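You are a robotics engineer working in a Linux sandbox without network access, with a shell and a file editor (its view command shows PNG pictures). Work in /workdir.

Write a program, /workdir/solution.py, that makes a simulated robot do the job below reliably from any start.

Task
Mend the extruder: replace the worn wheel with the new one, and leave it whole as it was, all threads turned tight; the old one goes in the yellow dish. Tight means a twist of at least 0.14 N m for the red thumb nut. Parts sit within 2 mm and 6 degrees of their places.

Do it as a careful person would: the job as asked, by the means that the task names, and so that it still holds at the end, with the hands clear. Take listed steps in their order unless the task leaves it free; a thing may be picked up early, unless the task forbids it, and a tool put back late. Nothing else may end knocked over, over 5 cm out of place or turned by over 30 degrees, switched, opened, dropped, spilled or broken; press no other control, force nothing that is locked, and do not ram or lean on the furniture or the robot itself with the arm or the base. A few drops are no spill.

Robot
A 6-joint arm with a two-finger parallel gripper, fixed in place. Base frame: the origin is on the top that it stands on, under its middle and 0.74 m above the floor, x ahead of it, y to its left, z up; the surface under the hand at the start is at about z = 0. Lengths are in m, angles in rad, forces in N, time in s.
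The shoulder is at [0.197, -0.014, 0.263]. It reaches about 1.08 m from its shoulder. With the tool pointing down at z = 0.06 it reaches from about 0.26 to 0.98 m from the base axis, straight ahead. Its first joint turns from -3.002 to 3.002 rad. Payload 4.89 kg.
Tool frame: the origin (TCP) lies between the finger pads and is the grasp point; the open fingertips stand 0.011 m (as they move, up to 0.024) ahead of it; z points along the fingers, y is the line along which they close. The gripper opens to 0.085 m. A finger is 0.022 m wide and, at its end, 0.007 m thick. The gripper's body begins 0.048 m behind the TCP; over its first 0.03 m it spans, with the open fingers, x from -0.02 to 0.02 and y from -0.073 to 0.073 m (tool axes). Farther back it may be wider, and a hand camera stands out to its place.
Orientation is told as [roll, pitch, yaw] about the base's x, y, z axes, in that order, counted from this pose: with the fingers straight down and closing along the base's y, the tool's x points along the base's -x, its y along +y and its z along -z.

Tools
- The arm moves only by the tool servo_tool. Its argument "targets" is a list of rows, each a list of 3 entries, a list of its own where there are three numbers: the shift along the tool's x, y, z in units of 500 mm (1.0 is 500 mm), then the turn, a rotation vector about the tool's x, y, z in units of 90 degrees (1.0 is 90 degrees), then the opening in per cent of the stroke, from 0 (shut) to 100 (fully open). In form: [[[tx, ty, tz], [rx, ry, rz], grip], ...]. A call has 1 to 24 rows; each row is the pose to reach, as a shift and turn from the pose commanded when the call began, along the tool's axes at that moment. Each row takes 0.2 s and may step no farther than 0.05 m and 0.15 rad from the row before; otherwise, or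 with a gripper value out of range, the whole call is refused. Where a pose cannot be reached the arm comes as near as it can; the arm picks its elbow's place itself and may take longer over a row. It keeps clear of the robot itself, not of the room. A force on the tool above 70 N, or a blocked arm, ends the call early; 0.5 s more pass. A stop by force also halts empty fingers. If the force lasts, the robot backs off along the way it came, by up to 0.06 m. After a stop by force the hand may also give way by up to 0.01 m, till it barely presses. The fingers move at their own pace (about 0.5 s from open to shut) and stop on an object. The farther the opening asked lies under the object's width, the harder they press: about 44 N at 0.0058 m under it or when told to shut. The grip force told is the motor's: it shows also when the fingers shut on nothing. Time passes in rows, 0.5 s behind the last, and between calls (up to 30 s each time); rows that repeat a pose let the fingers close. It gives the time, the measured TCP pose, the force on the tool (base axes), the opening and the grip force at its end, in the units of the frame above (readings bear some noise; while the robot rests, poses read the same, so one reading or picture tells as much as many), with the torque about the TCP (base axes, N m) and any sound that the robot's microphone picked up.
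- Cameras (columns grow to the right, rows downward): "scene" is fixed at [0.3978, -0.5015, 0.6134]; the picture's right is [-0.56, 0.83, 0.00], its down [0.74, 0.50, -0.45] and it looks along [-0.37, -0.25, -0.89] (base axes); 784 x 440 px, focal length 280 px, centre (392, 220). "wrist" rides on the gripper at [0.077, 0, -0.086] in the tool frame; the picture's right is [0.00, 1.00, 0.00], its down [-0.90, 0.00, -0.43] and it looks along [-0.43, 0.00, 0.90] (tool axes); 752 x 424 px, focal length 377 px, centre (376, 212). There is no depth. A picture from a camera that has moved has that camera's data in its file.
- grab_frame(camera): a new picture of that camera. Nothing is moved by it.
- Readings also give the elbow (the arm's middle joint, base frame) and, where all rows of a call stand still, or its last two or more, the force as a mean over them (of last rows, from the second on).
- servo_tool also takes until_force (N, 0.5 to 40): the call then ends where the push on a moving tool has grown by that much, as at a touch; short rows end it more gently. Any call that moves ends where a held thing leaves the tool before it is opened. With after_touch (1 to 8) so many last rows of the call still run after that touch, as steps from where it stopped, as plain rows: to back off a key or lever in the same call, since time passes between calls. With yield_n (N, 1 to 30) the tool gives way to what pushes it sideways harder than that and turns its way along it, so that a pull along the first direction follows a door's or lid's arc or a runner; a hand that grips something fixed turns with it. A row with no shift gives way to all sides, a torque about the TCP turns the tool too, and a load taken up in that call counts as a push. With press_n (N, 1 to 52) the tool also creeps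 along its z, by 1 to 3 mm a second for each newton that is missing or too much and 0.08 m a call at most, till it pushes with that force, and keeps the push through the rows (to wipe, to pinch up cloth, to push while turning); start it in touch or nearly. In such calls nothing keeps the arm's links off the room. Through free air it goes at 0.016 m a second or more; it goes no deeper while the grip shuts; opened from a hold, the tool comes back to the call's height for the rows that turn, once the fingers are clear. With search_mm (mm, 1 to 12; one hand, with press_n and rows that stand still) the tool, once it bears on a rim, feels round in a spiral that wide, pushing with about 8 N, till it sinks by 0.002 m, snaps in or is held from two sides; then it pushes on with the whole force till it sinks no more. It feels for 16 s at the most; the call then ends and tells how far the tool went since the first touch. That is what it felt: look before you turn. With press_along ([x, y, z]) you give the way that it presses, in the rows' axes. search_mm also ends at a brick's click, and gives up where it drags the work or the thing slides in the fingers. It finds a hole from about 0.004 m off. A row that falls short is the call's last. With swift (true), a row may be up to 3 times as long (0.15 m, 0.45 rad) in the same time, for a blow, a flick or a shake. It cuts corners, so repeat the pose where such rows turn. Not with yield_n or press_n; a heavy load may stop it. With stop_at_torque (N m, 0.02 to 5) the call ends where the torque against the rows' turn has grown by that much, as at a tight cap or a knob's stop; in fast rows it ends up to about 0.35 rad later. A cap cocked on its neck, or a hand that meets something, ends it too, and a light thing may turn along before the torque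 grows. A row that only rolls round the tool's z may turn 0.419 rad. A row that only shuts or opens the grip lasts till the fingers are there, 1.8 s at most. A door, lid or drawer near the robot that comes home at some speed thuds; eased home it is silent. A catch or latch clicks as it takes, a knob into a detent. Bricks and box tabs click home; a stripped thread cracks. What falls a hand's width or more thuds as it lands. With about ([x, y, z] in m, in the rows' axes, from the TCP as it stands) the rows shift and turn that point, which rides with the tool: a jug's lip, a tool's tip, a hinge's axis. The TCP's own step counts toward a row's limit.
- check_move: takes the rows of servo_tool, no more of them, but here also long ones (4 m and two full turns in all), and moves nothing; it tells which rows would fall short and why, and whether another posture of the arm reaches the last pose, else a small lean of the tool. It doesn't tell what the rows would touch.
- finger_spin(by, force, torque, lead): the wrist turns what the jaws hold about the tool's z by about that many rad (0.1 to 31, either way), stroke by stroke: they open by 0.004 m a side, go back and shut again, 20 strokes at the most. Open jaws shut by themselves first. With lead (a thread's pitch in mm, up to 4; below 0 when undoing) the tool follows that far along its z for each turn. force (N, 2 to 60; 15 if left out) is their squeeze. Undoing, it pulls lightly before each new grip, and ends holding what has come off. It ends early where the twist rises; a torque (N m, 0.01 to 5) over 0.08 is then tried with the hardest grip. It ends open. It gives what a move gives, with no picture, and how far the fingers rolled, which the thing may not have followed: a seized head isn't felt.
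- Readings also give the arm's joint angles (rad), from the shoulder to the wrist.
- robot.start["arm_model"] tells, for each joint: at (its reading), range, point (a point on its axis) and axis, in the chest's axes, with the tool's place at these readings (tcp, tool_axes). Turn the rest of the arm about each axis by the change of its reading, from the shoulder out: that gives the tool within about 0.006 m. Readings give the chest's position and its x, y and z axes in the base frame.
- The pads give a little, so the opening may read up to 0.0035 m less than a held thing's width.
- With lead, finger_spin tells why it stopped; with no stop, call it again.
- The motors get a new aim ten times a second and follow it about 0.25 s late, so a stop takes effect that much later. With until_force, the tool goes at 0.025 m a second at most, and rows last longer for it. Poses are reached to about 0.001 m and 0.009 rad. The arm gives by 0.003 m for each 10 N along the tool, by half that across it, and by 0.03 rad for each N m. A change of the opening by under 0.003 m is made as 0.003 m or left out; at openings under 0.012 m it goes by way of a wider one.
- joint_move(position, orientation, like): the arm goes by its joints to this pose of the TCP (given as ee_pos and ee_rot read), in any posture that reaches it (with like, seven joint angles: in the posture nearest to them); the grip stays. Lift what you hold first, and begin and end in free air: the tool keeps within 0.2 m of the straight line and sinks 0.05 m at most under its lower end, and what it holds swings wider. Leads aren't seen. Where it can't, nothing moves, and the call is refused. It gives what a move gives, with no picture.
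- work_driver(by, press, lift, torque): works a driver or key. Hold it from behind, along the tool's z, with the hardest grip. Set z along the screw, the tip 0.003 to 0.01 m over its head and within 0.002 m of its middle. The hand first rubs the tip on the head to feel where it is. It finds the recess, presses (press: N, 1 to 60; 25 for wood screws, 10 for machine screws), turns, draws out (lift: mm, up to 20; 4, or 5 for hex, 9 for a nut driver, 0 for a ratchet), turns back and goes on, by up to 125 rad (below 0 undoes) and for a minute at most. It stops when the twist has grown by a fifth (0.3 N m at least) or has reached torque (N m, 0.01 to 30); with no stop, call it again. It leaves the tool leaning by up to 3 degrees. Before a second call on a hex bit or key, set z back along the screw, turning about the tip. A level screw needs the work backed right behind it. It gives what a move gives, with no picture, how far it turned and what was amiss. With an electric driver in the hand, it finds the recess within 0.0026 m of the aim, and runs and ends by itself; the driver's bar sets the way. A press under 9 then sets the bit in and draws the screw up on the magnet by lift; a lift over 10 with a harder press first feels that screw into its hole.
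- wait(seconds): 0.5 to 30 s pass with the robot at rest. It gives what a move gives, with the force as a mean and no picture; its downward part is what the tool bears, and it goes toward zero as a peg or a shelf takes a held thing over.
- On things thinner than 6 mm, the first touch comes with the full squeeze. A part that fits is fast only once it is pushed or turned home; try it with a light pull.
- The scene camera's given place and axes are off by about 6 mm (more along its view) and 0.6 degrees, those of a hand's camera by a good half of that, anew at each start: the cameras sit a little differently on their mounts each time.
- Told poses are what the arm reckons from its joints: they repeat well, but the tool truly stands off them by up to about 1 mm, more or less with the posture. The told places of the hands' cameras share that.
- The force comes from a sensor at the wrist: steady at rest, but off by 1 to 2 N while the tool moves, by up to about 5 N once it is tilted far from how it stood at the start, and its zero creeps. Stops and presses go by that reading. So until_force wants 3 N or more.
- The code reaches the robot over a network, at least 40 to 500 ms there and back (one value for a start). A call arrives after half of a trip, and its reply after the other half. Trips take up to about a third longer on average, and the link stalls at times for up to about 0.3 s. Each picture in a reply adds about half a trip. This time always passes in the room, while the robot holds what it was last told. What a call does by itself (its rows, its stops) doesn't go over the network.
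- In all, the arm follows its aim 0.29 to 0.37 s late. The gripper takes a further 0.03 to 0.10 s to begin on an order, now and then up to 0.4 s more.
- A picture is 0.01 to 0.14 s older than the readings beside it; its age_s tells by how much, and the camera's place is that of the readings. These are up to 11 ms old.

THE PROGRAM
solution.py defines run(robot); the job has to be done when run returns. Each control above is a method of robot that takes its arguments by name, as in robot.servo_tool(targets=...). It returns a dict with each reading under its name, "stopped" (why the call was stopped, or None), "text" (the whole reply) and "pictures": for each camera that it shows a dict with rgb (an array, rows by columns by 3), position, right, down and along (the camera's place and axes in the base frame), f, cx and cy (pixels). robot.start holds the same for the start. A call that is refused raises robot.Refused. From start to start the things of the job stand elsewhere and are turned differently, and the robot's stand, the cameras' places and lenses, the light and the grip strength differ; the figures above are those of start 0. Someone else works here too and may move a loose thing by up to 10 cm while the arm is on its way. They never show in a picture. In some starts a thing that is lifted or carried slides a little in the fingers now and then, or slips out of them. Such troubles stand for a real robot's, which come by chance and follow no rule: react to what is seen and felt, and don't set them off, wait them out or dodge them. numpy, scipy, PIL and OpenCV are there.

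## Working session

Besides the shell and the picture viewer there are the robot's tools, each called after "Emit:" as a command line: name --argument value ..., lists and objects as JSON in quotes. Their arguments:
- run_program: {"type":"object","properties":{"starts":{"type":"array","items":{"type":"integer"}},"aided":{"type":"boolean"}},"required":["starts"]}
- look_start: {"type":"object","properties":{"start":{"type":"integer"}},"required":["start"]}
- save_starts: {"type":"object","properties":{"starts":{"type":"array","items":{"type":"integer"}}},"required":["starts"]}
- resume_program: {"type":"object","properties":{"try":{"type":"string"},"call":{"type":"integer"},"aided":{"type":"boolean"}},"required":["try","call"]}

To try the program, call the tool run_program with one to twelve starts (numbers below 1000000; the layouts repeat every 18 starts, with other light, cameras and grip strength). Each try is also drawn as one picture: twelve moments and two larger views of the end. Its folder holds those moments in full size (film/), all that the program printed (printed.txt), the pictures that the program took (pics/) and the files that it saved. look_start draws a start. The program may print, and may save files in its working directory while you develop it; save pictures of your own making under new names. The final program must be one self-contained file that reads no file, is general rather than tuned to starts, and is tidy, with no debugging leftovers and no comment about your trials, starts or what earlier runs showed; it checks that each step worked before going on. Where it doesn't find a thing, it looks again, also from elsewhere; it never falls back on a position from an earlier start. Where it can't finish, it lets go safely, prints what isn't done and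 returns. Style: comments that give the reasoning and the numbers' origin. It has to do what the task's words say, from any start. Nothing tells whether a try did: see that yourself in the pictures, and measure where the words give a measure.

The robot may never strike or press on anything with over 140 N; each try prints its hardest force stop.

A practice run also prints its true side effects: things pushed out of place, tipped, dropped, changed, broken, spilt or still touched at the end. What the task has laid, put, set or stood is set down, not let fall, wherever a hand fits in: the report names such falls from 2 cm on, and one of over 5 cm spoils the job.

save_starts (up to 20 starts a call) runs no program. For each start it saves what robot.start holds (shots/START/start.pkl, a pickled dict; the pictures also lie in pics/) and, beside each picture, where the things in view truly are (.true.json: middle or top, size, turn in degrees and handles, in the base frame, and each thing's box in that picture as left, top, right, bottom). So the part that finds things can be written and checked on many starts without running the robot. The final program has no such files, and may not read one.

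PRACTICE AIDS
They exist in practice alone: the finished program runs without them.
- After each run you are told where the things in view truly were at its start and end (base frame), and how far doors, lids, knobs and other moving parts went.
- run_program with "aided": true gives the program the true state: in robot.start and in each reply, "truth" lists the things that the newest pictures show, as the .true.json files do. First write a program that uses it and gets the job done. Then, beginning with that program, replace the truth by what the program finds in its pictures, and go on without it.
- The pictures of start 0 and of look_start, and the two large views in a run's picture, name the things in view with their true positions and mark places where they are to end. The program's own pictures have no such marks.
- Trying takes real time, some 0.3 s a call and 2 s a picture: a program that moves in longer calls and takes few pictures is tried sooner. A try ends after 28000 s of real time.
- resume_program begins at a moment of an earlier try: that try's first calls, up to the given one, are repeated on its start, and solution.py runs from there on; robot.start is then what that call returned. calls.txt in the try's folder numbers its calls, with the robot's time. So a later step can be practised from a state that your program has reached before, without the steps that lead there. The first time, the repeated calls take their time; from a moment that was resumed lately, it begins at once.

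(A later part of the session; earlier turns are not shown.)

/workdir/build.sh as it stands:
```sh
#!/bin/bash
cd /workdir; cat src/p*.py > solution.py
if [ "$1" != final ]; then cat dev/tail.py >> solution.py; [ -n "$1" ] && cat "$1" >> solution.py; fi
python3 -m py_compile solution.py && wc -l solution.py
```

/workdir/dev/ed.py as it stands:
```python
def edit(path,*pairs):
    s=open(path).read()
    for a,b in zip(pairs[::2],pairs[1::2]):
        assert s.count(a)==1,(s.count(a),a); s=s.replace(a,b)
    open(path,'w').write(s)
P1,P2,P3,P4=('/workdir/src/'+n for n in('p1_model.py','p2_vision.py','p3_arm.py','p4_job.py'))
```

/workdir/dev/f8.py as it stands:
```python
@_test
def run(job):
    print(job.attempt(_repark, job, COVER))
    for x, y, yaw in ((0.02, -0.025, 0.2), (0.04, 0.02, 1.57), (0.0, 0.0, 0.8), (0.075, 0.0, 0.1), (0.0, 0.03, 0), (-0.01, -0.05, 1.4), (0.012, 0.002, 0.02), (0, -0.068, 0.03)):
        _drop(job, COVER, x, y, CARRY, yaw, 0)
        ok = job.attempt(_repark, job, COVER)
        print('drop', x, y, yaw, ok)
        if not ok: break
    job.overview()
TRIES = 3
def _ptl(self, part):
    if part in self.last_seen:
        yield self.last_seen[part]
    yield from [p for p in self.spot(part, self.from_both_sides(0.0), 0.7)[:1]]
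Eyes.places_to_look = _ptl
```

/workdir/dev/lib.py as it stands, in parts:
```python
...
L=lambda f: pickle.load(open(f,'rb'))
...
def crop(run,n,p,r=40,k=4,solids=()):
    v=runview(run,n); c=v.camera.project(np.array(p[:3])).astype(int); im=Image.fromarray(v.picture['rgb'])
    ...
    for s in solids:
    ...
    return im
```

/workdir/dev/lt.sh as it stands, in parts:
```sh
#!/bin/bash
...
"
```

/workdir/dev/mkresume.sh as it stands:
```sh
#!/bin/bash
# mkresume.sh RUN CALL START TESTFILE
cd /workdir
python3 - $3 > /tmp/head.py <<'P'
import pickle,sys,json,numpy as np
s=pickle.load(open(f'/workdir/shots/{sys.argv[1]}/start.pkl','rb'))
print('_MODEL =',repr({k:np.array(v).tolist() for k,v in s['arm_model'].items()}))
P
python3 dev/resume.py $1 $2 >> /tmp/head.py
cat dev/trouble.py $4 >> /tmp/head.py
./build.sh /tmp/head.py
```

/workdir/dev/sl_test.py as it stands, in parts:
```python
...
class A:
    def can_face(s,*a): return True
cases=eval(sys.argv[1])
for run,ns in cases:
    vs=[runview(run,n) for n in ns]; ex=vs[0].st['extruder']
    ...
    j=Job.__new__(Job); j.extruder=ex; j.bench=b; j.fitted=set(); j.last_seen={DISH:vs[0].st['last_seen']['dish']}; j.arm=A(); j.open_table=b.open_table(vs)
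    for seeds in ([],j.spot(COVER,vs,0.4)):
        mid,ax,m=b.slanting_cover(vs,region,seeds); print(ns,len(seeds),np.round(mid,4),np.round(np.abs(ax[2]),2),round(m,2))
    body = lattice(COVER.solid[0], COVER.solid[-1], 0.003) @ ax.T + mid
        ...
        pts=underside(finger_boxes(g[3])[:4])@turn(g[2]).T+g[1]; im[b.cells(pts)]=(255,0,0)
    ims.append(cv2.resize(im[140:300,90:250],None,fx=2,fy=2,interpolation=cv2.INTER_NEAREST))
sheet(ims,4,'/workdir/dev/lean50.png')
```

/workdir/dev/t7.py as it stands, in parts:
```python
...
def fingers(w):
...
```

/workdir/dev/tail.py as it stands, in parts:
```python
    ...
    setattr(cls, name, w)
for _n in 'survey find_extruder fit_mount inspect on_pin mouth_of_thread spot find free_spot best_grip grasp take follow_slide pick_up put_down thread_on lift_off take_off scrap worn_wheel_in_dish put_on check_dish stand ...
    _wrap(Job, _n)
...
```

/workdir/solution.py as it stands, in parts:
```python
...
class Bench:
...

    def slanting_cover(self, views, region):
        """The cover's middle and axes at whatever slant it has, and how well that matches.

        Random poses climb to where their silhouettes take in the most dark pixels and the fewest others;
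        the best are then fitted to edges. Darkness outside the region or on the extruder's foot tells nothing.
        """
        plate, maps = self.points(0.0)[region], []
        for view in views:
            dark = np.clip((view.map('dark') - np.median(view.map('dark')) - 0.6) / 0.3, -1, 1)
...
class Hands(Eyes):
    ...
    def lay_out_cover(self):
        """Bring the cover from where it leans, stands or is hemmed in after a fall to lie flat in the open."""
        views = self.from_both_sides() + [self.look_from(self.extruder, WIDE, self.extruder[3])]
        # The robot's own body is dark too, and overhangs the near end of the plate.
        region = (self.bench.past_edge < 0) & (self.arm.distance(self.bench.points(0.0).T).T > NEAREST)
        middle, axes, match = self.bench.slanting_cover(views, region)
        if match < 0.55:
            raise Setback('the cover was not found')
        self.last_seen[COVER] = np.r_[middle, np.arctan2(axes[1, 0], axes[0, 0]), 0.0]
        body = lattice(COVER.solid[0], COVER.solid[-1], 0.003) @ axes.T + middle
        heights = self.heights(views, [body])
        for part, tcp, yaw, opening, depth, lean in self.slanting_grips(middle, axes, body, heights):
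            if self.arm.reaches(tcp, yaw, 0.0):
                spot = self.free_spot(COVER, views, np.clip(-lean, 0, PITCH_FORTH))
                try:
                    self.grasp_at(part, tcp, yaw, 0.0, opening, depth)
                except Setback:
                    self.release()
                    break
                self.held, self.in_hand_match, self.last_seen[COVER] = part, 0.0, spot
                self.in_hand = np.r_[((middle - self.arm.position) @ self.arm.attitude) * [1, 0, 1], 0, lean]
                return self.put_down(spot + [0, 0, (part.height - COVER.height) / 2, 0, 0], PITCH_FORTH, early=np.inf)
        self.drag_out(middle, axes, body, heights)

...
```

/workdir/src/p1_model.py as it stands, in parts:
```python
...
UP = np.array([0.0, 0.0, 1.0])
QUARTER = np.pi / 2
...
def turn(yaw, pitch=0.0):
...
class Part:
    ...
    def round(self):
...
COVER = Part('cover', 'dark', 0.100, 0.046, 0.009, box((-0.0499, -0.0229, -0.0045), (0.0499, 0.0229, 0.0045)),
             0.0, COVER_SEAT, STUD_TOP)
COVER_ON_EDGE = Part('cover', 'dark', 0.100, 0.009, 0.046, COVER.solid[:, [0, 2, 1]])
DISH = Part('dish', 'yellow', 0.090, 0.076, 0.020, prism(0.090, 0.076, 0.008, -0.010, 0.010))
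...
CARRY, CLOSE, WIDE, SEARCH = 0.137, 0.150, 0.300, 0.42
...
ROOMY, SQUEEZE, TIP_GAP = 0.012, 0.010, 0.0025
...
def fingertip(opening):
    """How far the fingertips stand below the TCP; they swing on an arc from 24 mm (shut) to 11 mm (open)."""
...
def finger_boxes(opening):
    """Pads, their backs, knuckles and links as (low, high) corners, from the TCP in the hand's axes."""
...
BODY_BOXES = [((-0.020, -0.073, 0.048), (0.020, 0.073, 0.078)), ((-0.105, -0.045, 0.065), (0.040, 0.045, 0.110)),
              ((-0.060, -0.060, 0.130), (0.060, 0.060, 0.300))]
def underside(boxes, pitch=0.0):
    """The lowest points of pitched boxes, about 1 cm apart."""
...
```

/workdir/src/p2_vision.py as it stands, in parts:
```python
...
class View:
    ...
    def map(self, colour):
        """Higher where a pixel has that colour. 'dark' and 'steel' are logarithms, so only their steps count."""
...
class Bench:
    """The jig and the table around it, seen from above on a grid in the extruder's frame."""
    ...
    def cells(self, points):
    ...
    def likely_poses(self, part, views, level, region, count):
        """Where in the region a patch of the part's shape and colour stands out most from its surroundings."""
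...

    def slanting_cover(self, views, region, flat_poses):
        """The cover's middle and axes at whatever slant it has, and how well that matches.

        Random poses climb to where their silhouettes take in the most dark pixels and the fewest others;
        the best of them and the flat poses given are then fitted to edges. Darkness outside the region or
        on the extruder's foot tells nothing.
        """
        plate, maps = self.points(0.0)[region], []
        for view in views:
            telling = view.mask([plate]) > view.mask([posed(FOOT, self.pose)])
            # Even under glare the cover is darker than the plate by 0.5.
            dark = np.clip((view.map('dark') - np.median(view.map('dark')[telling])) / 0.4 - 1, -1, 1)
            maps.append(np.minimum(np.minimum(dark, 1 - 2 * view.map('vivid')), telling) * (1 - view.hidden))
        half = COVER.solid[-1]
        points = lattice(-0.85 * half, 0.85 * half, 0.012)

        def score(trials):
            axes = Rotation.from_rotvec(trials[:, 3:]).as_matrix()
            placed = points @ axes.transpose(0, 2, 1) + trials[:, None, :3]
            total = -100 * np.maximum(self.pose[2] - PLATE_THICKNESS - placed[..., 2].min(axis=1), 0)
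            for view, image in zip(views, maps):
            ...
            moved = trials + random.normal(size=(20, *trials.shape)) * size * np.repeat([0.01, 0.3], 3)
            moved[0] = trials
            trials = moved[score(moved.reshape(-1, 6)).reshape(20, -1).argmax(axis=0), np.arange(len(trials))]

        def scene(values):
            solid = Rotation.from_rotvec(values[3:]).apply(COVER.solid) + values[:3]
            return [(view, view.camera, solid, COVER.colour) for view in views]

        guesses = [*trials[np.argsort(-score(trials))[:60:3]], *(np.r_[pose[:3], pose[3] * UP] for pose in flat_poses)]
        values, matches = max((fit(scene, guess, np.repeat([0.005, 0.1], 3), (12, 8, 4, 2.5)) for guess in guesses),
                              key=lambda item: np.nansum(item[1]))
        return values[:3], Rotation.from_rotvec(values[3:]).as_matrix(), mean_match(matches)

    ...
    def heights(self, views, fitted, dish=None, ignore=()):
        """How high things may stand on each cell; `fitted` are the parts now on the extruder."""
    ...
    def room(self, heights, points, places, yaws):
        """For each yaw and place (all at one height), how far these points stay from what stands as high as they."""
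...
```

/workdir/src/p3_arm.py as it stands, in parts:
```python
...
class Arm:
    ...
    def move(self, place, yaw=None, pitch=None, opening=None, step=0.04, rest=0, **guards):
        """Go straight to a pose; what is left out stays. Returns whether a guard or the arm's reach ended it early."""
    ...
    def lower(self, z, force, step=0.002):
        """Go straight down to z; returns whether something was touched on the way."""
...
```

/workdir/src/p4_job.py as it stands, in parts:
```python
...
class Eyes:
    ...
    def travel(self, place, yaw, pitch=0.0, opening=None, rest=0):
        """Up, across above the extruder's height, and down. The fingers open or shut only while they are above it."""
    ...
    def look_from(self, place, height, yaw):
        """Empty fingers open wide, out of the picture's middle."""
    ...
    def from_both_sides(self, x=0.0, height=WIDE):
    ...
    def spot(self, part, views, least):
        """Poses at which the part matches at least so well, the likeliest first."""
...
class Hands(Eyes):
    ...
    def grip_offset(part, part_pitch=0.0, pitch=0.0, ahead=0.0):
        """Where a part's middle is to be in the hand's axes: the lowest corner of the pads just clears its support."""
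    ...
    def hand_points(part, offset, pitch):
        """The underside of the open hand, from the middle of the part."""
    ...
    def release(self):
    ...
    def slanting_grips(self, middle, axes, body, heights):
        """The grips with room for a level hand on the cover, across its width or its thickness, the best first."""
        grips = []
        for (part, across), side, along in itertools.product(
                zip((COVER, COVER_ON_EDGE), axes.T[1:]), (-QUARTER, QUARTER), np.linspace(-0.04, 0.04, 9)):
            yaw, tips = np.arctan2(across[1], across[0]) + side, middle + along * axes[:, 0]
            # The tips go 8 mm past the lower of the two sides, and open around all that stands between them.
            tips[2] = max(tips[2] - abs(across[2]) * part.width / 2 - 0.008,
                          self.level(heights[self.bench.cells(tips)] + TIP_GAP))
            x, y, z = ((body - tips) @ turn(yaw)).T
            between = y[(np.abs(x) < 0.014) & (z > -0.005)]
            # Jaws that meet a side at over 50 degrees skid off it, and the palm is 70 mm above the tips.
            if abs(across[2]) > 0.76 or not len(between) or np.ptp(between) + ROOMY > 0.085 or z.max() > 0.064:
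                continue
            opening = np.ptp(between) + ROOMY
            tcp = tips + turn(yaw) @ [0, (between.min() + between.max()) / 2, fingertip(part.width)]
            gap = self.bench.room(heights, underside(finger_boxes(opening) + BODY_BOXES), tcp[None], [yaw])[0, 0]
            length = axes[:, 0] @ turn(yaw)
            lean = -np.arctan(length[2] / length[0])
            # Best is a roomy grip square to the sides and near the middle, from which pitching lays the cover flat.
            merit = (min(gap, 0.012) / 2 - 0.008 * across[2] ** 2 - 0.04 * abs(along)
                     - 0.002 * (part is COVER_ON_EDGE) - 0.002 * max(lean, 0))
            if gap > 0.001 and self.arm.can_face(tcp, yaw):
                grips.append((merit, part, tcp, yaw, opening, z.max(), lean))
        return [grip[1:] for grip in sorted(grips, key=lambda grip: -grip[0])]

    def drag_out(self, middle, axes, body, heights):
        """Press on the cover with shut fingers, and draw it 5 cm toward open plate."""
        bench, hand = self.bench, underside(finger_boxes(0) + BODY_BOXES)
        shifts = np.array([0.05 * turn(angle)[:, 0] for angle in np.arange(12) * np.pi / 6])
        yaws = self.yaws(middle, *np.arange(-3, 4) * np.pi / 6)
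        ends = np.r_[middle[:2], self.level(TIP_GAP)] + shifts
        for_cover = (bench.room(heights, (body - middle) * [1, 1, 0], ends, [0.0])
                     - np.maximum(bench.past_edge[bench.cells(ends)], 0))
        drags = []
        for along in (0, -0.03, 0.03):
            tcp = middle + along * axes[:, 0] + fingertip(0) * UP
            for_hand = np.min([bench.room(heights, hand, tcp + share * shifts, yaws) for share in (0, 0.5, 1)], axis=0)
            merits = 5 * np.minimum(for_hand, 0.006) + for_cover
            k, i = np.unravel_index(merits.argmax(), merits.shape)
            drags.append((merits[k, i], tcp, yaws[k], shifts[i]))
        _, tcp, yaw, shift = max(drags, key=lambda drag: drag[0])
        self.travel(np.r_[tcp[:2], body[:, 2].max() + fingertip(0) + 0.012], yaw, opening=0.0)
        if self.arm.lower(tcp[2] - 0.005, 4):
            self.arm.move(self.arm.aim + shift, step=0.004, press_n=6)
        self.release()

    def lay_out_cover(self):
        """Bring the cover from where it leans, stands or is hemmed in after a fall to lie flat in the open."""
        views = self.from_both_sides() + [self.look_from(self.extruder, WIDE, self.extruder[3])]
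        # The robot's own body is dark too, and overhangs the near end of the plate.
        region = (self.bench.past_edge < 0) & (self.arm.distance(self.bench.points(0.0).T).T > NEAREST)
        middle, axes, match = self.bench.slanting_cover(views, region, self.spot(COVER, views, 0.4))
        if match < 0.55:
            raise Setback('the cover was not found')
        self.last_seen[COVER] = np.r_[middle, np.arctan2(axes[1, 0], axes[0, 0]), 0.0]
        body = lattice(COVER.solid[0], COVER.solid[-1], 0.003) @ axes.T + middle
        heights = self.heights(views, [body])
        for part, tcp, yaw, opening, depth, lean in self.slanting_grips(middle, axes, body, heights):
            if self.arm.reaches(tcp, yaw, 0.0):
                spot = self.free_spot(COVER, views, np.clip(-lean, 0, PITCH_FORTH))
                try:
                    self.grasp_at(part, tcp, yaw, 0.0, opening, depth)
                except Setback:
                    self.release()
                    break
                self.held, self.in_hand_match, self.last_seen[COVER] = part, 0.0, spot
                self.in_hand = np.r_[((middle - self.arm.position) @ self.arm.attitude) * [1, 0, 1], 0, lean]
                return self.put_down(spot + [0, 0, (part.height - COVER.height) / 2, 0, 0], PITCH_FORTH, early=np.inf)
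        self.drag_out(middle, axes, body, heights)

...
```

View /workdir/dev/lean50.png

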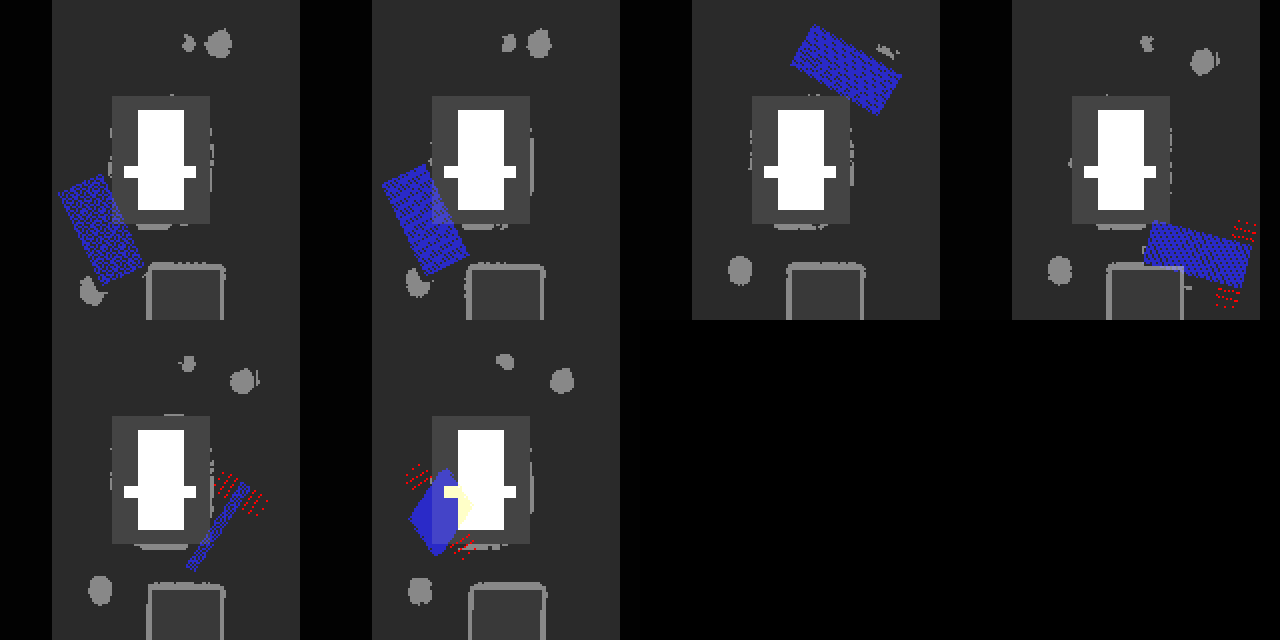

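```bash
cd /workdir && sed -i 's/((0.02, -0.025, 0.2), (0.04/((0.04/; s/^TRIES = 3/TRIES = 5/' dev/f8.py && grep -n "^58[0-4] " runs/032_start9/calls.txt; dev/mkresume.sh 032_start9 209 9 dev/f8.py
```

```text
580:580 1758.9 s servo_tool
581:581 1761.3 s servo_tool
582:582 1761.8 s grab_frame
583:583 1766.2 s servo_tool
584:584 1766.6 s grab_frame
1535 solution.py
```

Emit:
resume_program --try "032_start9" --call 582 --aided true

```text
start 9: the program ran to its end; ended at 2501 s after 272 calls; force stops 0; side effects: none; picture: runs/033_start9/film.png
truly, at the start (base frame, m): new wheel middle [0.385, 0.045, 0.017], turned 18.0 degrees; extruder cover middle [0.523, 0.17, 0.087], turned 45.0 degrees; red thumb nut middle [0.496, 0.143, 0.098], turned 45.0 degrees; red thumb nut middle [0.55, 0.197, 0.098], turned 45.0 degrees; feed scrap top [0.612, 0.294, 0.013], turned 45.0 degrees; extruder middle [0.523, 0.17, 0.056], turned 45.0 degrees; repair jig plate middle [0.513, 0.18, 0.01], turned 45.0 degrees; yellow dish middle [0.612, 0.294, 0.02], turned 45.0 degrees
truly, at the end (base frame, m): new wheel middle [0.385, 0.045, 0.017], turned 18.0 degrees; extruder cover middle [0.578, 0.261, 0.035], turned -138.0 degrees; red thumb nut middle [0.664, 0.214, 0.016], turned -66.0 degrees; red thumb nut middle [0.399, 0.126, 0.016], turned 37.0 degrees; feed scrap top [0.612, 0.294, 0.013], turned 45.0 degrees; extruder middle [0.523, 0.169, 0.056], turned 45.0 degrees; repair jig plate middle [0.513, 0.18, 0.01], turned 45.0 degrees; yellow dish middle [0.612, 0.294, 0.02], turned 45.0 degrees; extruder leaflet middle [0.303, 0.361, 0.133], turned 39.0 degrees
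Setback: the cover was not found.
True
Setback: the cover was not found.
Setback: the cover was not found.
Setback: the cover was not found.
Setback: the cover was not found.
Setback: the cover was not found.
drop 0.04 0.02 1.57 False
```

```bash
cd /workdir; dev/lt.sh 033_start9 1 330 cover 130 | grep -v "< spot\|check\|fit dark\|> slanting_g\|grasp cov" | head -60; python3 - <<'P'
exec(open('/workdir/dev/lib.py').read())
S=L('/workdir/runs/033_start9/state.pk'); ks=sorted(S); print(ks[-12:])
ims=[crop('033_start9',n,[0.578,0.261,0.035],r=100,k=2) for n in ks[-7:-1]]
Image.fromarray(np.vstack([np.hstack(ims[:3]),np.hstack(ims[3:6])])).save('/workdir/dev/lean50.png')
P
```

```text
LEAFLET (0.303, 0.361, 0.133)
#3 look r cover [0.613, 0.177, 0.014] y71.0 t0
> pick_up cover 0.0000
 < best_grip (-1.9095, 0.0, -0.02)
 > lay_out_cover
 slanting [0.6132 0.1764 0.014] [0.0076 0.0442 0.999] match 0.9626
 < slanting_grips ()
 > drag_out [0.6132 0.1764 0.014]
 #22 servo {'until_force': 4} t 1826.9 (0.6036, 0.1476, 0.0425) (0.004, 0.0, 2.361) F (-0.4, 0.3, 1.4) w 0.0 STOP touch
 #23 servo {'press_n': 6} t 1830.6 (0.6277, 0.1046, 0.0395) (0.004, 0.0, 2.361) F (-0.5, 0.2, 0.1) w 0.0000
 #26 look r cover [0.613, 0.176, 0.014] y72.0 t0
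 < best_grip (1.2477, 0.0, -0.02)
 > lay_out_cover
 slanting [0.6127 0.1761 0.0146] [0.0117 0.0584 0.9982] match 0.9783
 < slanting_grips ()
 > drag_out [0.6127 0.1761 0.0146]
 #40 servo {'until_force': 4} t 1880.6 (0.6222, 0.2042, 0.0422) (-0.002, -0.001, 2.365) F (-0.2, 0.0, 0.6) w 0.0 STOP touch
 #41 servo {'press_n': 6} t 1884.2 (0.6467, 0.1606, 0.0401) (0.0, 0.002, 2.363) F (-0.1, 0.0, 0.1) w 0.0000
 < best_grip (-1.8929, 0.0, -0.018)
 > lay_out_cover
 slanting [0.6127 0.1758 0.0145] [0.0128 0.0529 0.9985] match 0.9777
 < slanting_grips ()
 > drag_out [0.6127 0.1758 0.0145]
 #58 servo {'until_force': 4} t 1934.7 (0.6034, 0.1472, 0.0424) (0.0, 0.004, -0.778) F (-0.3, 0.4, 1.0) w 0.0 STOP touch
 #59 servo {'press_n': 6} t 1938.4 (0.6282, 0.1042, 0.0404) (-0.002, -0.002, -0.778) F (-0.4, 0.5, 0.3) w 0.0000
 #62 look r cover [0.616, 0.176, 0.02] y69.0 t10
 > lay_out_cover
 slanting [0.6156 0.1751 0.0212] [0.0539 0.1606 0.9856] match 0.8956
 < slanting_grips ()
 > drag_out [0.6156 0.1751 0.0212]
 #84 servo {'until_force': 4} t 2011.0 (0.6156, 0.1754, 0.0495) (0.003, 0.0, -0.775) F (-0.5, -0.3, 0.6) w 0.0 STOP touch
 #85 servo {'press_n': 6} t 2014.7 (0.6403, 0.1322, 0.0456) (0.002, 0.0, -0.775) F (-0.9, 0.2, 0.2) w 0.0000
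 #88 look r cover [0.624, 0.162, 0.019] y62.0 t6
 <! find Setback('the cover was not found')
<! pick_up Setback('the cover was not found')
> pick_up cover 0.0000
 > lay_out_cover
 slanting [0.6233 0.1615 0.0194] [0.1043 0.0494 0.9933] match 0.9572
 < slanting_grips ((cover, [0.6419 0.1967 0.0359], 1.0885, 0.0583, 0.0158, -0.1045), (cover, [0.6419 0.1967 0.0359], 4.2301, 0.058
 < free_spot [0.4165 0.2039 0.0141 0.7923]
 > grasp_at cover [0.6419 0.1967 0.0359] 1.0885 0.0 0.0583 0.0158
 #124 servo {'until_force': 5} t 2113.0 (0.6423, 0.1965, 0.0363) (0.0, 0.002, 1.087) F (-0.4, 0.3, 0.4) w 0.0585
 > put_down [0.4165 0.2039 0.0141 0.7923] 0.8500
 #129 look r cover [0.417, 0.204, 0.043] y45.0 t0
 < follow_slide True
 in_hand [-0.0398 0.0 -0.0171 0.0 -0.1045] 0.0000
 #131 servo {'until_force': 4} t 2127.8 (0.4457, 0.2337, 0.0322) (-0.002, 0.105, 0.798) F (-0.2, -0.2, 1.4) w 0.046 STOP touch
 #135 look r cover [0.417, 0.204, 0.014] y45.0 t0
 < best_grip (0.7836, 0.0, 0.01)
 > grasp_at cover [0.4171 0.2042 0.0336] 0.7836 0.0 0.058 0.0090
 #142 servo {'until_force': 5} t 2149.7 (0.4169, 0.2044, 0.0343) (0.0, 0.0, 0.784) F (-0.2, 0.2, 0.3) w 0.0581
 in_hand [0.0003 -0.0003 -0.0205 0.0] 0.9023
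#147 look r cover [0.524, 0.169, 0.289] y135.0 t0
[242, 244, 246, 249, 252, 255, 257, 263, 265, 267, 270, 272]
```

View /workdir/dev/lean50.png

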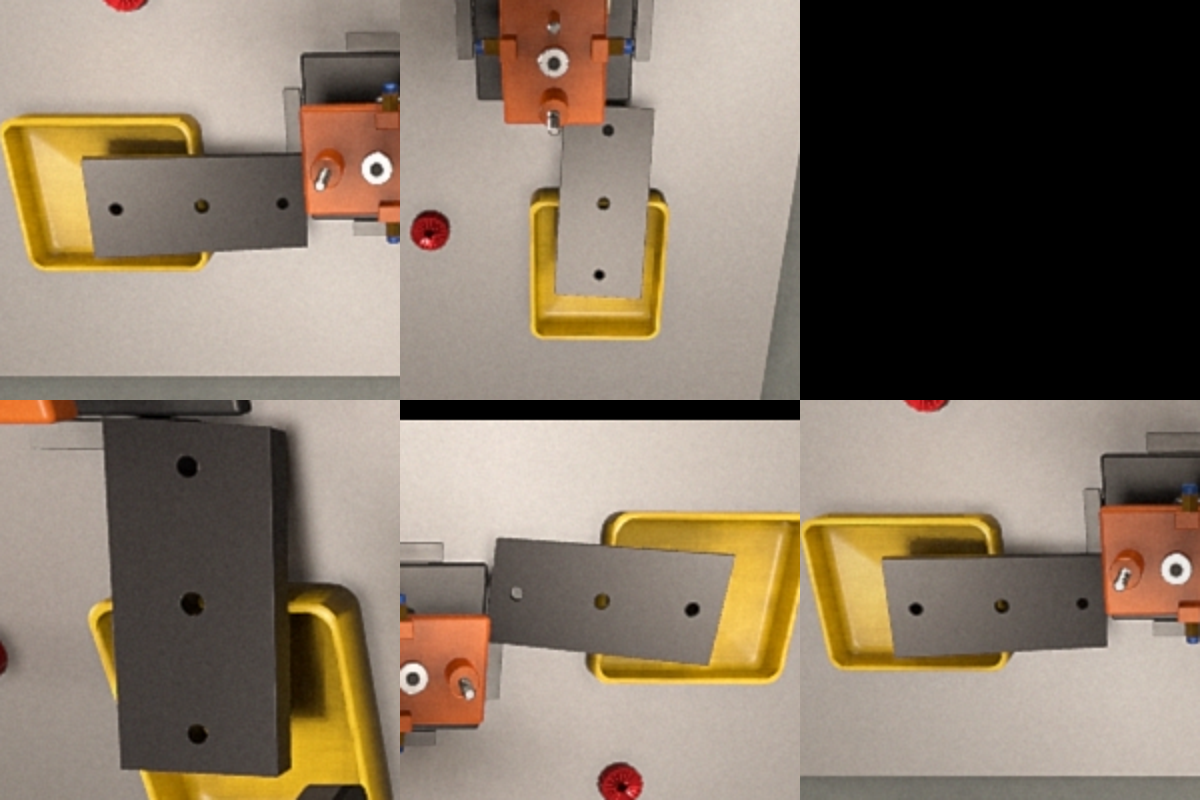

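```bash
cd /workdir && cat > dev/f9.py <<'P'
@_test
def run(job):
    arm = job.arm
    mid = np.array([0.6132, 0.1765, 0.014]); out = turn(job.extruder[3] - QUARTER)[:, 0]
    for force, opening, yaw in ((6, 0.0, 0), (15, 0.0, 0), (10, 0.0, -QUARTER)):
        job.travel(mid + 0.045 * UP - 0.005 * out, job.extruder[3] + yaw, opening=opening)
        arm.lower(0.035, 4)
        arm.move(arm.aim, rest=4, press_n=force)
        for k in range(3):
            arm.move(arm.aim + 0.004 * out, step=0.001, press_n=force)
        job.release(); job.look_from(mid, CLOSE, job.extruder[3])
P
dev/mkresume.sh 032_start9 209 9 dev/f9.py; grep "slanting \[" runs/033_start9/log.txt | tail -5; python3 - <<'P'
exec(open('/workdir/dev/lib.py').read())
S=L('/workdir/runs/033_start9/state.pk'); ex=S[272]['extruder']
for n in sorted(S)[-16:]:
    r=S[n]['reply']; print(n, np.round((np.array(r['ee_pos'])-ex[:3])@turn(ex[3]),3), round(r['ee_rot'][2]-ex[3],2))
P
```

```text
1531 solution.py
     slanting [0.4146 -0.0386 0.0611] [0.2040 0.5072 0.8373] match 0.0086
     slanting [0.4101 -0.0502 0.0309] [0.0372 0.2663 0.9632] match 0.0060
     slanting [0.4086 -0.0413 0.0440] [0.0127 0.4285 0.9035] match 0.0071
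     slanting [0.4264 -0.0470 0.0351] [0.4194 0.2165 0.8816] match 0.0054
     slanting [0.4774 0.3484 0.0051] [0.2438 0.1801 0.9530] match 0.5520
232 [0.  0.  0.3] 1.57
235 [ 0.  -0.   0.3] -1.57
238 [ 0.  -0.   0.3] 1.57
240 [ 0.  -0.   0.3] -0.0
242 [0.04 0.02 0.15] -1.57
244 [0.04 0.02 0.15] -3.14
246 [0.    0.001 0.3  ] -1.57
249 [ 0.  -0.   0.3] 1.57
252 [-0.   0.   0.3] -1.57
255 [0.  0.  0.3] 1.57
257 [0.  0.  0.3] 0.0
263 [0.096 0.158 0.15 ] 1.57
265 [0.096 0.158 0.15 ] 0.01
267 [ 0.    -0.001  0.299] -1.57
270 [-0.  -0.   0.3] 1.57
272 [-0.  -0.   0.3] 1.57
```

Emit:
resume_program --try "032_start9" --call 582 --aided true

```text
start 9: the program ran to its end; ended at 1843 s after 36 calls; force stops 0; side effects: none; picture: runs/034_start9/film.png
truly, at the start (base frame, m): new wheel middle [0.385, 0.045, 0.017], turned 18.0 degrees; extruder cover middle [0.523, 0.17, 0.087], turned 45.0 degrees; red thumb nut middle [0.496, 0.143, 0.098], turned 45.0 degrees; red thumb nut middle [0.55, 0.197, 0.098], turned 45.0 degrees; feed scrap top [0.612, 0.294, 0.013], turned 45.0 degrees; extruder middle [0.523, 0.17, 0.056], turned 45.0 degrees; repair jig plate middle [0.513, 0.18, 0.01], turned 45.0 degrees; yellow dish middle [0.612, 0.294, 0.02], turned 45.0 degrees
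truly, at the end (base frame, m): new wheel middle [0.385, 0.045, 0.017], turned 18.0 degrees; extruder cover middle [0.614, 0.177, 0.014], turned 71.0 degrees; red thumb nut middle [0.662, 0.213, 0.016], turned -70.0 degrees; red thumb nut middle [0.399, 0.126, 0.016], turned 37.0 degrees; worn wheel middle [0.611, 0.293, 0.021], turned 45.0 degrees; feed scrap top [0.612, 0.294, 0.013], turned 45.0 degrees; extruder middle [0.523, 0.169, 0.056], turned 45.0 degrees; repair jig plate middle [0.513, 0.18, 0.01], turned 45.0 degrees; yellow dish middle [0.612, 0.294, 0.02], turned 45.0 degrees; extruder leaflet middle [0.303, 0.361, 0.133], turned 39.0 degrees
```

```bash
cd /workdir && grep "press_n\|look\|touch" runs/034_start9/log.txt | sed 's/ T (.*) w/ w/; s/00\([,)]\)/\1/g' | cut -c1-150; dev/lt.sh 033_start9 330 700 cover 130 | grep -v "< spot\|check\|> slanting_g\|grasp cov" | tail -22
```

```text
#3 look w wheel [0.385, 0.045, 0.017] y18.0 t0; r cover [0.613, 0.177, 0.014] y71.0 t0; umb nut [0.662, 0.213, 0.016] y-70.0 t0; umb nut [0.399, 0.126
#6 look w wheel [0.385, 0.045, 0.017] y18.0 t0; r cover [0.613, 0.177, 0.014] y71.0 t0; umb nut [0.662, 0.213, 0.016] y-70.0 t0; umb nut [0.399, 0.126
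#9 servo {'until_force': 4} t 1788.1000 (0.6102, 0.1795, 0.0425) (0.00, -0.0020, 0.7960) F (0.00, -0.20, 0.40) w 0.0000  STOP touch
#10 servo {'press_n': 6} t 1790.2000 (0.6102, 0.1795, 0.0424) (0.0020, -0.0020, 0.7960) F (-1.60, 0.30, 5.80) w 0.0000  
#11 servo {'press_n': 6} t 1792.1000 (0.6127, 0.1771, 0.0425) (-0.0050, 0.00, 0.7950) F (-3.30, 2.30, 6.30) w 0.0000  
#12 servo {'press_n': 6} t 1794.0000 (0.6159, 0.1741, 0.0424) (-0.0020, 0.0020, 0.7980) F (-4.70, -0.20, 7.90) w 0.0000  
#13 servo {'press_n': 6} t 1795.8000 (0.6184, 0.1717, 0.0425) (0.00, 0.0020, 0.7910) F (-3.60, 2.50, 6.40) w 0.0000  
#16 look w wheel [0.385, 0.045, 0.017] y18.0 t0; r cover [0.613, 0.177, 0.014] y71.0 t0; umb nut [0.662, 0.213, 0.016] y-70.0 t0; umb nut [0.399, 0.12
#19 servo {'until_force': 4} t 1806.5000 (0.6097, 0.1799, 0.0424) (0.0020, -0.0030, 0.79) F (-0.40, -0.50, 0.70) w 0.0000  STOP touch
#20 servo {'press_n': 15} t 1808.7000 (0.6097, 0.1799, 0.0423) (0.0020, -0.0020, 0.79) F (-3.90, -0.70, 13.30) w 0.0000  
#21 servo {'press_n': 15} t 1810.7000 (0.6112, 0.1787, 0.0422) (0.0070, -0.0020, 0.7910) F (-7.50, 4.10, 14.20) w 0.0000  
#22 servo {'press_n': 15} t 1812.6000 (0.6140, 0.1762, 0.0422) (-0.0040, 0.00, 0.7910) F (-7.90, 4.30, 14.10) w 0.0000  
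#23 servo {'press_n': 15} t 1814.5000 (0.6171, 0.1738, 0.0424) (0.0040, 0.00, 0.7920) F (-9.70, 4.80, 16.80) w 0.0000  
#26 look w wheel [0.385, 0.045, 0.017] y18.0 t0; r cover [0.614, 0.177, 0.014] y71.0 t0; umb nut [0.662, 0.213, 0.016] y-70.0 t0; umb nut [0.399, 0.12
#29 servo {'until_force': 4} t 1827.4000 (0.6098, 0.1796, 0.0423) (-0.0010, -0.0030, -0.7770) F (-0.50, 0.00, 0.40) w 0.0000  STOP touch
#30 servo {'press_n': 10} t 1829.5000 (0.6098, 0.1795, 0.0422) (-0.0010, -0.0030, -0.7770) F (-2.70, -0.30, 8.30) w 0.0000  
#31 servo {'press_n': 10} t 1831.4000 (0.6122, 0.1778, 0.0424) (0.0050, 0.00, -0.7770) F (-4.80, 2.60, 9.10) w 0.0000  
#32 servo {'press_n': 10} t 1833.4000 (0.6154, 0.1751, 0.0422) (-0.0020, 0.0020, -0.7750) F (-5.30, 3.30, 9.20) w 0.0000  
#33 servo {'press_n': 10} t 1835.3000 (0.6183, 0.1722, 0.0424) (-0.0020, 0.0020, -0.7750) F (-5.30, 2.40, 8.90) w 0.0000  
#36 look w wheel [0.385, 0.045, 0.017] y18.0 t0; r cover [0.614, 0.177, 0.014] y71.0 t0; umb nut [0.662, 0.213, 0.016] y-70.0 t0; umb nut [0.399, 0.12
 <! find Setback('the cover was not found')
<! pick_up Setback('the cover was not found')
> pick_up cover 0.0000
 > lay_out_cover
 slanting [0.4086 -0.0413 0.044] [0.0127 0.4285 0.9035] match 0.0071
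 <! lay_out_cover Setback('the cover was not found')
 <! find Setback('the cover was not found')
<! pick_up Setback('the cover was not found')
> pick_up cover 0.0000
 > lay_out_cover
 slanting [0.4264 -0.047 0.0351] [0.4194 0.2165 0.8816] match 0.0054
 <! lay_out_cover Setback('the cover was not found')
 <! find Setback('the cover was not found')
<! pick_up Setback('the cover was not found')
> pick_up cover 0.0000
 > lay_out_cover
 slanting [0.4774 0.3484 0.0051] [0.2438 0.1801 0.953] match 0.5520
 < slanting_grips ()
 > drag_out [0.4774 0.3484 0.0051]
 #260 servo {'until_force': 4} t 2474.3 (0.4588, 0.3259, 0.0321) (-0.002, 0.005, 2.361) F (-0.3, 0.1, 0.1) w 0.0000
 <! find Setback('the cover was not found')
<! pick_up Setback('the cover was not found')
```

```bash
cd /workdir && python3 - <<'P'
exec(open('/workdir/dev/ed.py').read())
s=open(P4).read()
a=s.index('    def drag_out('); b=s.index('    def lay_out_cover(')
s=s[:a]+'''    def push_out(self, middle, body, heights):
        """Push the cover 4 cm toward open plate with shut fingers."""
        bench, hand = self.bench, underside(finger_boxes(0) + BODY_BOXES)
        yaws, pushes = self.yaws(middle, *np.arange(-3, 4) * np.pi / 6), []
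        for axes in map(turn, np.arange(12) * np.pi / 6):
            x, y, z = ((body - middle) @ axes).T
            end = np.r_[middle[:2], self.level(TIP_GAP)] + 0.04 * axes[:, 0]
            for_cover = (bench.room(heights, (body - middle) * [1, 1, 0], end[None], [0.0])[0, 0]
                         - max(bench.past_edge[bench.cells(end)], 0))
            for aside in (0, 0.6 * y.min(), 0.6 * y.max()):
                # The fingers reach 14 mm from their middle; they come down 4 mm before the first point in their lane.
                first = np.argmin(x + (np.abs(y - aside) > 0.014))
                tips = middle + axes @ [x[first] - 0.018, aside, z[first] - 0.002]
                tips[2] = max(tips[2], self.level(TIP_GAP))
                lane = tips + fingertip(0) * UP + np.outer([0, 0.025, 0.05], axes[:, 0])
                for_hand = bench.room(heights, hand, lane, yaws).min(axis=1)
                merit = 5 * min(for_hand.max(), 0.004) + for_cover - 0.2 * abs(aside) + 0.005 * np.random.random()
                pushes.append((merit, lane, yaws[for_hand.argmax()]))
        _, lane, yaw = max(pushes, key=lambda push: push[0])
        self.travel(np.r_[lane[0, :2], body[:, 2].max() + fingertip(0) + 0.012], yaw, opening=0.0)
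        if not self.arm.lower(lane[0, 2], 4):
            self.arm.move(lane[-1], step=0.004, until_force=6)
        self.release()

'''+s[b:]
open(P4,'w').write(s)
edit(P4,
'''        self.drag_out(middle, axes, body, heights)''','''        self.push_out(middle, body, heights)''',
'''        views = self.from_both_sides() + [self.look_from(self.extruder, WIDE, self.extruder[3])]
''','''        views = self.from_both_sides(-0.06) + self.from_both_sides(0.1)
''',
'''self.bench.slanting_cover(views, region, self.spot(COVER, views, 0.4))
        if match < 0.55:''','''self.bench.slanting_cover(views, region)
        if match < 0.65:''',
'''        for (part, across), side, along in itertools.product(
                zip((COVER, COVER_ON_EDGE), axes.T[1:]), (-QUARTER, QUARTER), np.linspace(-0.04, 0.04, 9)):
''','''        for (part, across), side, along, bite in itertools.product(zip((COVER, COVER_ON_EDGE), axes.T[1:]), (-1, 1),
                                                                   np.linspace(-0.04, 0.04, 9), (0.008, 0.002)):
''',
'''np.arctan2(across[1], across[0]) + side, middle''','''np.arctan2(across[1], across[0]) + side * QUARTER, middle''',
'''            # The tips go 8 mm past the lower of the two sides, and open around all that stands between them.
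            tips[2] = max(tips[2] - abs(across[2]) * part.width / 2 - 0.008,
                          self.level(heights[self.bench.cells(tips)] + TIP_GAP))
''','''            # The tips go past the middle of the lower side, and open around all that stands between them.
            floor = self.level(min(heights[self.bench.cells(tips)], 0) + TIP_GAP)
            tips[2] = max(tips[2] - abs(across[2]) * part.width / 2 - bite, floor)
''',
'''            merit = (min(gap, 0.012) / 2 - 0.008''','''            merit = (min(gap, 0.012) / 2 + bite / 2 - 0.008''',
'''abs(across[2]) > 0.76 or not len(between) or np.ptp''','''abs(across[2]) > 0.76 or not len(between) or np.ptp''')
edit(P2,
'''    def slanting_cover(self, views, region, flat_poses):''','''    def slanting_cover(self, views, region):''',
'''        the best of them and the flat poses given are then fitted to edges. Darkness outside the region or
        on the extruder's foot tells nothing.
''','''        the best of them, and the likeliest level ones, are then fitted to edges. Darkness outside the region
        or on the extruder's foot tells nothing.
''',
'''            # Even under glare the cover is darker than the plate by 0.5.
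            dark = np.clip((view.map('dark') - np.median(view.map('dark')[telling])) / 0.4 - 1, -1, 1)
''','''            # Broad shadows are taken off. Even under glare the cover is then darker than the plate by 0.3.
            dark = np.clip(ndimage.white_tophat(view.map('dark'), 91) / 0.25 - 1, -1, 1)
''',
'''        guesses = [*trials[np.argsort(-score(trials))[:60:3]], *(np.r_[pose[:3], pose[3] * UP] for pose in flat_poses)]
''','''        guesses = list(trials[np.argsort(-score(trials))[:60:3]])
        for level in (0.0, DISH.height):
            guesses += [np.r_[pose[:3], pose[3] * UP] for pose in self.likely_poses(COVER, views, level, SEEDS, 4)]
''')
P
sed -i 's/SEEDS/self.past_edge < 0.03/' src/p2_vision.py
sed -i "s/lay_out_cover drag_out/lay_out_cover push_out/" dev/tail.py
python3 - <<'P'
s=open('/workdir/dev/sl_test.py').read()
s=s.replace("""    for seeds in ([],j.spot(COVER,vs,0.4)):
        mid,ax,m=b.slanting_cover(vs,region,seeds); print(ns,len(seeds),""","""    for seeds in (0,1):
        b.likely_poses=(lambda *a:[]) if not seeds else (lambda *a: Bench.likely_poses(b,*a))
        mid,ax,m=b.slanting_cover(vs,region); print(ns,seeds,""")
s=s.replace("    def can_face(s,*a): return True","""    def can_face(s,*a): return True
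    def lower(s,*a): return False
    def move(s,p,**k): s.end=p""")
s=s.replace("    ims.append","""    j.travel=lambda p,yaw,**k: setattr(j,'st',(p,yaw)); j.release=lambda:0
    j.push_out(mid,body,h)
    for p,c in ((j.st[0],(0,255,0)),(j.arm.end,(0,140,0))):
        im[b.cells(underside(finger_boxes(0)[:4])@turn(j.st[1]).T+p)]=c
    ims.append""")
open('/workdir/dev/sl_test.py','w').write(s)
P
python3 dev/sl_test.py "(('033_start9',(252,255,257)),('033_start9',(235,238)),('032_start9',(206,209,211)),('032_start9',(177,180,182)),('031_start9',(239,242,244)),('030_start9',(74,77,79)),('029_start9',(48,51,53)),('028_start50',(49,52,54)))"
```

```text
(252, 255, 257) 0 [0.5779 0.261  0.0359] [0.31 0.15 0.94] 0.61
(252, 255, 257) 1 [0.5779 0.261  0.0359] [0.31 0.15 0.94] 0.61
   20 0.046 [0.592  0.2737 0.052 ] [ 0.788  0.06   0.028 -0.316] 0.058
(235, 238) 0 [0.5781 0.2611 0.0353] [0.31 0.12 0.94] 0.77
(235, 238) 1 [0.5781 0.2611 0.0353] [0.31 0.12 0.94] 0.77
   20 0.046 [0.5922 0.2739 0.052 ] [ 0.777  0.06   0.027 -0.31 ] 0.058
(206, 209, 211) 0 [0.6132 0.1765 0.014 ] [0.01 0.02 1.  ] 0.97
(206, 209, 211) 1 [0.6132 0.1765 0.014 ] [0.01 0.02 1.  ] 0.97
(177, 180, 182) 0 [0.604  0.1722 0.0183] [0.01 0.24 0.97] 0.95
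(177, 180, 182) 1 [0.604  0.1722 0.0183] [0.01 0.24 0.97] 0.95
(239, 242, 244) 0 [0.4268 0.136  0.0212] [0.01 0.37 0.93] 0.99
(239, 242, 244) 1 [0.4268 0.136  0.0212] [0.01 0.37 0.93] 0.99
(74, 77, 79) 0 [0.534  0.2895 0.0248] [0.   0.54 0.84] 0.96
(74, 77, 79) 1 [0.534  0.2895 0.0248] [0.   0.54 0.84] 0.96
   4 0.046 [0.5135 0.3238 0.0336] [-4.174  0.055  0.029  0.001] 0.015231546211727818
(48, 51, 53) 0 [0.5145 0.2422 0.0321] [0.   1.   0.01] 0.99
(48, 51, 53) 1 [0.5145 0.2422 0.0321] [0.   1.   0.01] 0.99
   4 0.009 [0.4753 0.234  0.0481] [ 0.205  0.021  0.031 -0.002] 0.002
(49, 52, 54) 0 [0.5746 0.1625 0.0587] [0.83 0.25 0.5 ] 0.93
(49, 52, 54) 1 [0.5746 0.1625 0.0587] [0.83 0.25 0.5 ] 0.93
   10 0.046 [0.5745 0.1619 0.0665] [-3.34   0.07   0.063 -1.012] 0.006
```

View /workdir/dev/lean50.png

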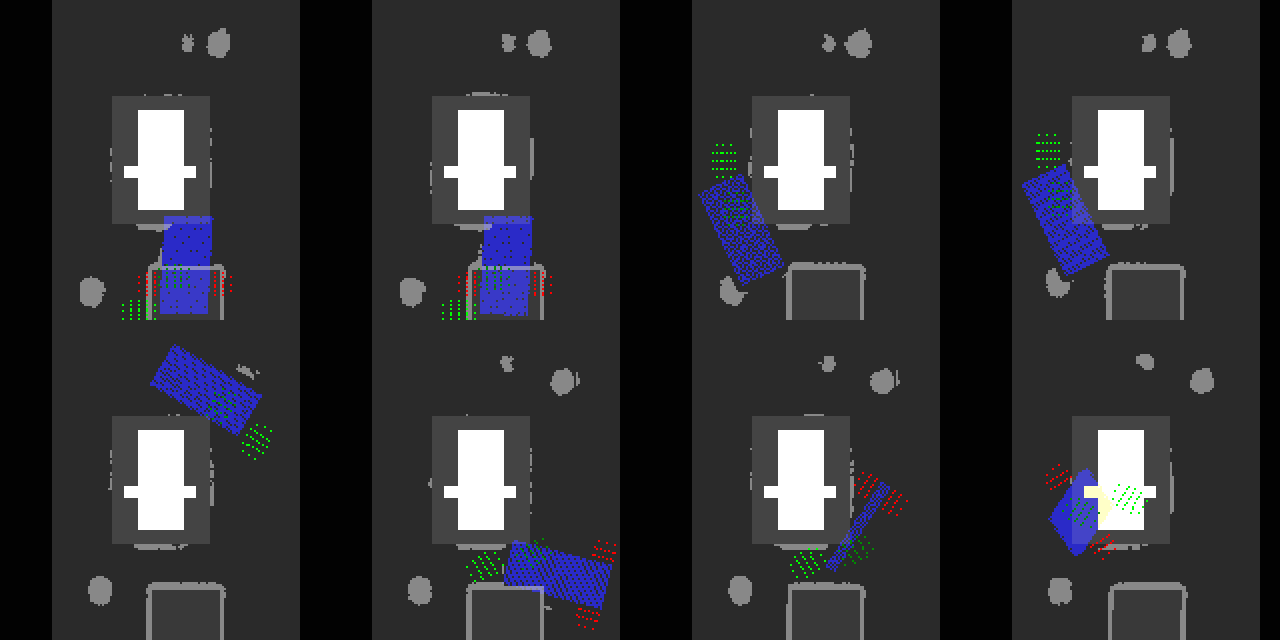

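```bash
cd /workdir && python3 - <<'P'
exec(open('/workdir/dev/ed.py').read())
edit(P4,
'''    def push_out(self, middle, body, heights):
        """Push the cover 4 cm toward open plate with shut fingers."""
        bench, hand = self.bench, underside(finger_boxes(0) + BODY_BOXES)
        yaws, pushes''','''    def push_out(self, pose, body, heights):
        """Push the cover 4 cm with shut fingers, toward where it and the open fingers around it have room."""
        bench, middle, hand = self.bench, pose[:3], underside(finger_boxes(0) + BODY_BOXES)
        gripping = self.hand_points(COVER, self.grip_offset(COVER), 0.0)
        yaws, pushes''',
'''            end = np.r_[middle[:2], self.level(TIP_GAP)] + 0.04 * axes[:, 0]
            for_cover = (bench.room(heights, (body - middle) * [1, 1, 0], end[None], [0.0])[0, 0]
                         - max(bench.past_edge[bench.cells(end)], 0))
''','''            end = np.r_[middle[:2], self.level(COVER.height / 2)] + 0.04 * axes[:, 0]
            for_cover = bench.room(heights, (body - middle) * [1, 1, 0], end[None], [0.0]).max()
            holds = end + np.outer([-0.035, 0, 0.035], turn(pose[3])[:, 0])
            gain = (min(for_cover, 0.01) + min(bench.room(heights, gripping, holds, [pose[3]]).max(), 0.01)
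                    - max(bench.past_edge[bench.cells(end)], 0))
''',
'''0.004) + for_cover - 0.2''','''0.004) + gain - 0.2''',
'''        self.last_seen[COVER] = np.r_[middle, np.arctan2(axes[1, 0], axes[0, 0]), 0.0]
''','''        pose = self.last_seen[COVER] = np.r_[middle, np.arctan2(axes[1, 0], axes[0, 0]), 0.0]
''',
'''self.push_out(middle, body, heights)''','''self.push_out(pose, body, heights)''')
edit(P2,
'''        guesses = list(trials[np.argsort(-score(trials))[:60:3]])
        for level in (0.0, DISH.height):
            guesses += [np.r_[pose[:3], pose[3] * UP] for pose in self.likely_poses(COVER, views, level, self.past_edge < 0.03, 4)]
''','''        level = self.likely_poses(COVER, views, 0.0, self.past_edge < 0.03, 4)
        guesses = [*trials[np.argsort(-score(trials))[:60:3]], *(np.r_[pose[:3], pose[3] * UP] for pose in level)]
''')
P
sed -i 's/j.push_out(mid,body,h)/j.push_out(np.r_[mid,np.arctan2(ax[1,0],ax[0,0]),0],body,h)/; s/for seeds in (0,1)/for seeds in (1,)/' dev/sl_test.py
sed -i 's/((0.04, 0.02, 1.57), (0.0, 0.0, 0.8)/((0.0, 0.0, 0.8)/' dev/f8.py; dev/mkresume.sh 032_start9 209 9 dev/f8.py
```

```text
1542 solution.py
```

Emit:
resume_program --try "032_start9" --call 582 --aided true

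```text
start 9: the program ran to its end; ended at 3332 s after 618 calls; force stops 1, the hardest at 70 N; side effects: none; picture: runs/035_start9/film.png
truly, at the start (base frame, m): new wheel middle [0.385, 0.045, 0.017], turned 18.0 degrees; extruder cover middle [0.523, 0.17, 0.087], turned 45.0 degrees; red thumb nut middle [0.496, 0.143, 0.098], turned 45.0 degrees; red thumb nut middle [0.55, 0.197, 0.098], turned 45.0 degrees; feed scrap top [0.612, 0.294, 0.013], turned 45.0 degrees; extruder middle [0.523, 0.17, 0.056], turned 45.0 degrees; repair jig plate middle [0.513, 0.18, 0.01], turned 45.0 degrees; yellow dish middle [0.612, 0.294, 0.02], turned 45.0 degrees
truly, at the end (base frame, m): new wheel middle [0.385, 0.045, 0.017], turned 18.0 degrees; extruder cover middle [0.721, 0.325, 0.014], turned -45.0 degrees; red thumb nut middle [0.67, 0.213, 0.016], turned -86.0 degrees; red thumb nut middle [0.399, 0.126, 0.016], turned 37.0 degrees; worn wheel middle [0.614, 0.3, 0.021], turned 37.0 degrees; feed scrap top [0.612, 0.294, 0.013], turned 45.0 degrees; extruder middle [0.523, 0.17, 0.056], turned 46.0 degrees; repair jig plate middle [0.513, 0.18, 0.01], turned 45.0 degrees; yellow dish middle [0.612, 0.294, 0.02], turned 45.0 degrees; extruder leaflet middle [0.303, 0.361, 0.133], turned 39.0 degrees
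True
drop 0.0 0.0 0.8 True
drop 0.075 0.0 0.1 True
Setback: the cover does not stay upright.
drop 0.0 0.03 0 True
drop -0.01 -0.05 1.4 True
drop 0.012 0.002 0.02 True
drop 0 -0.068 0.03 True
```

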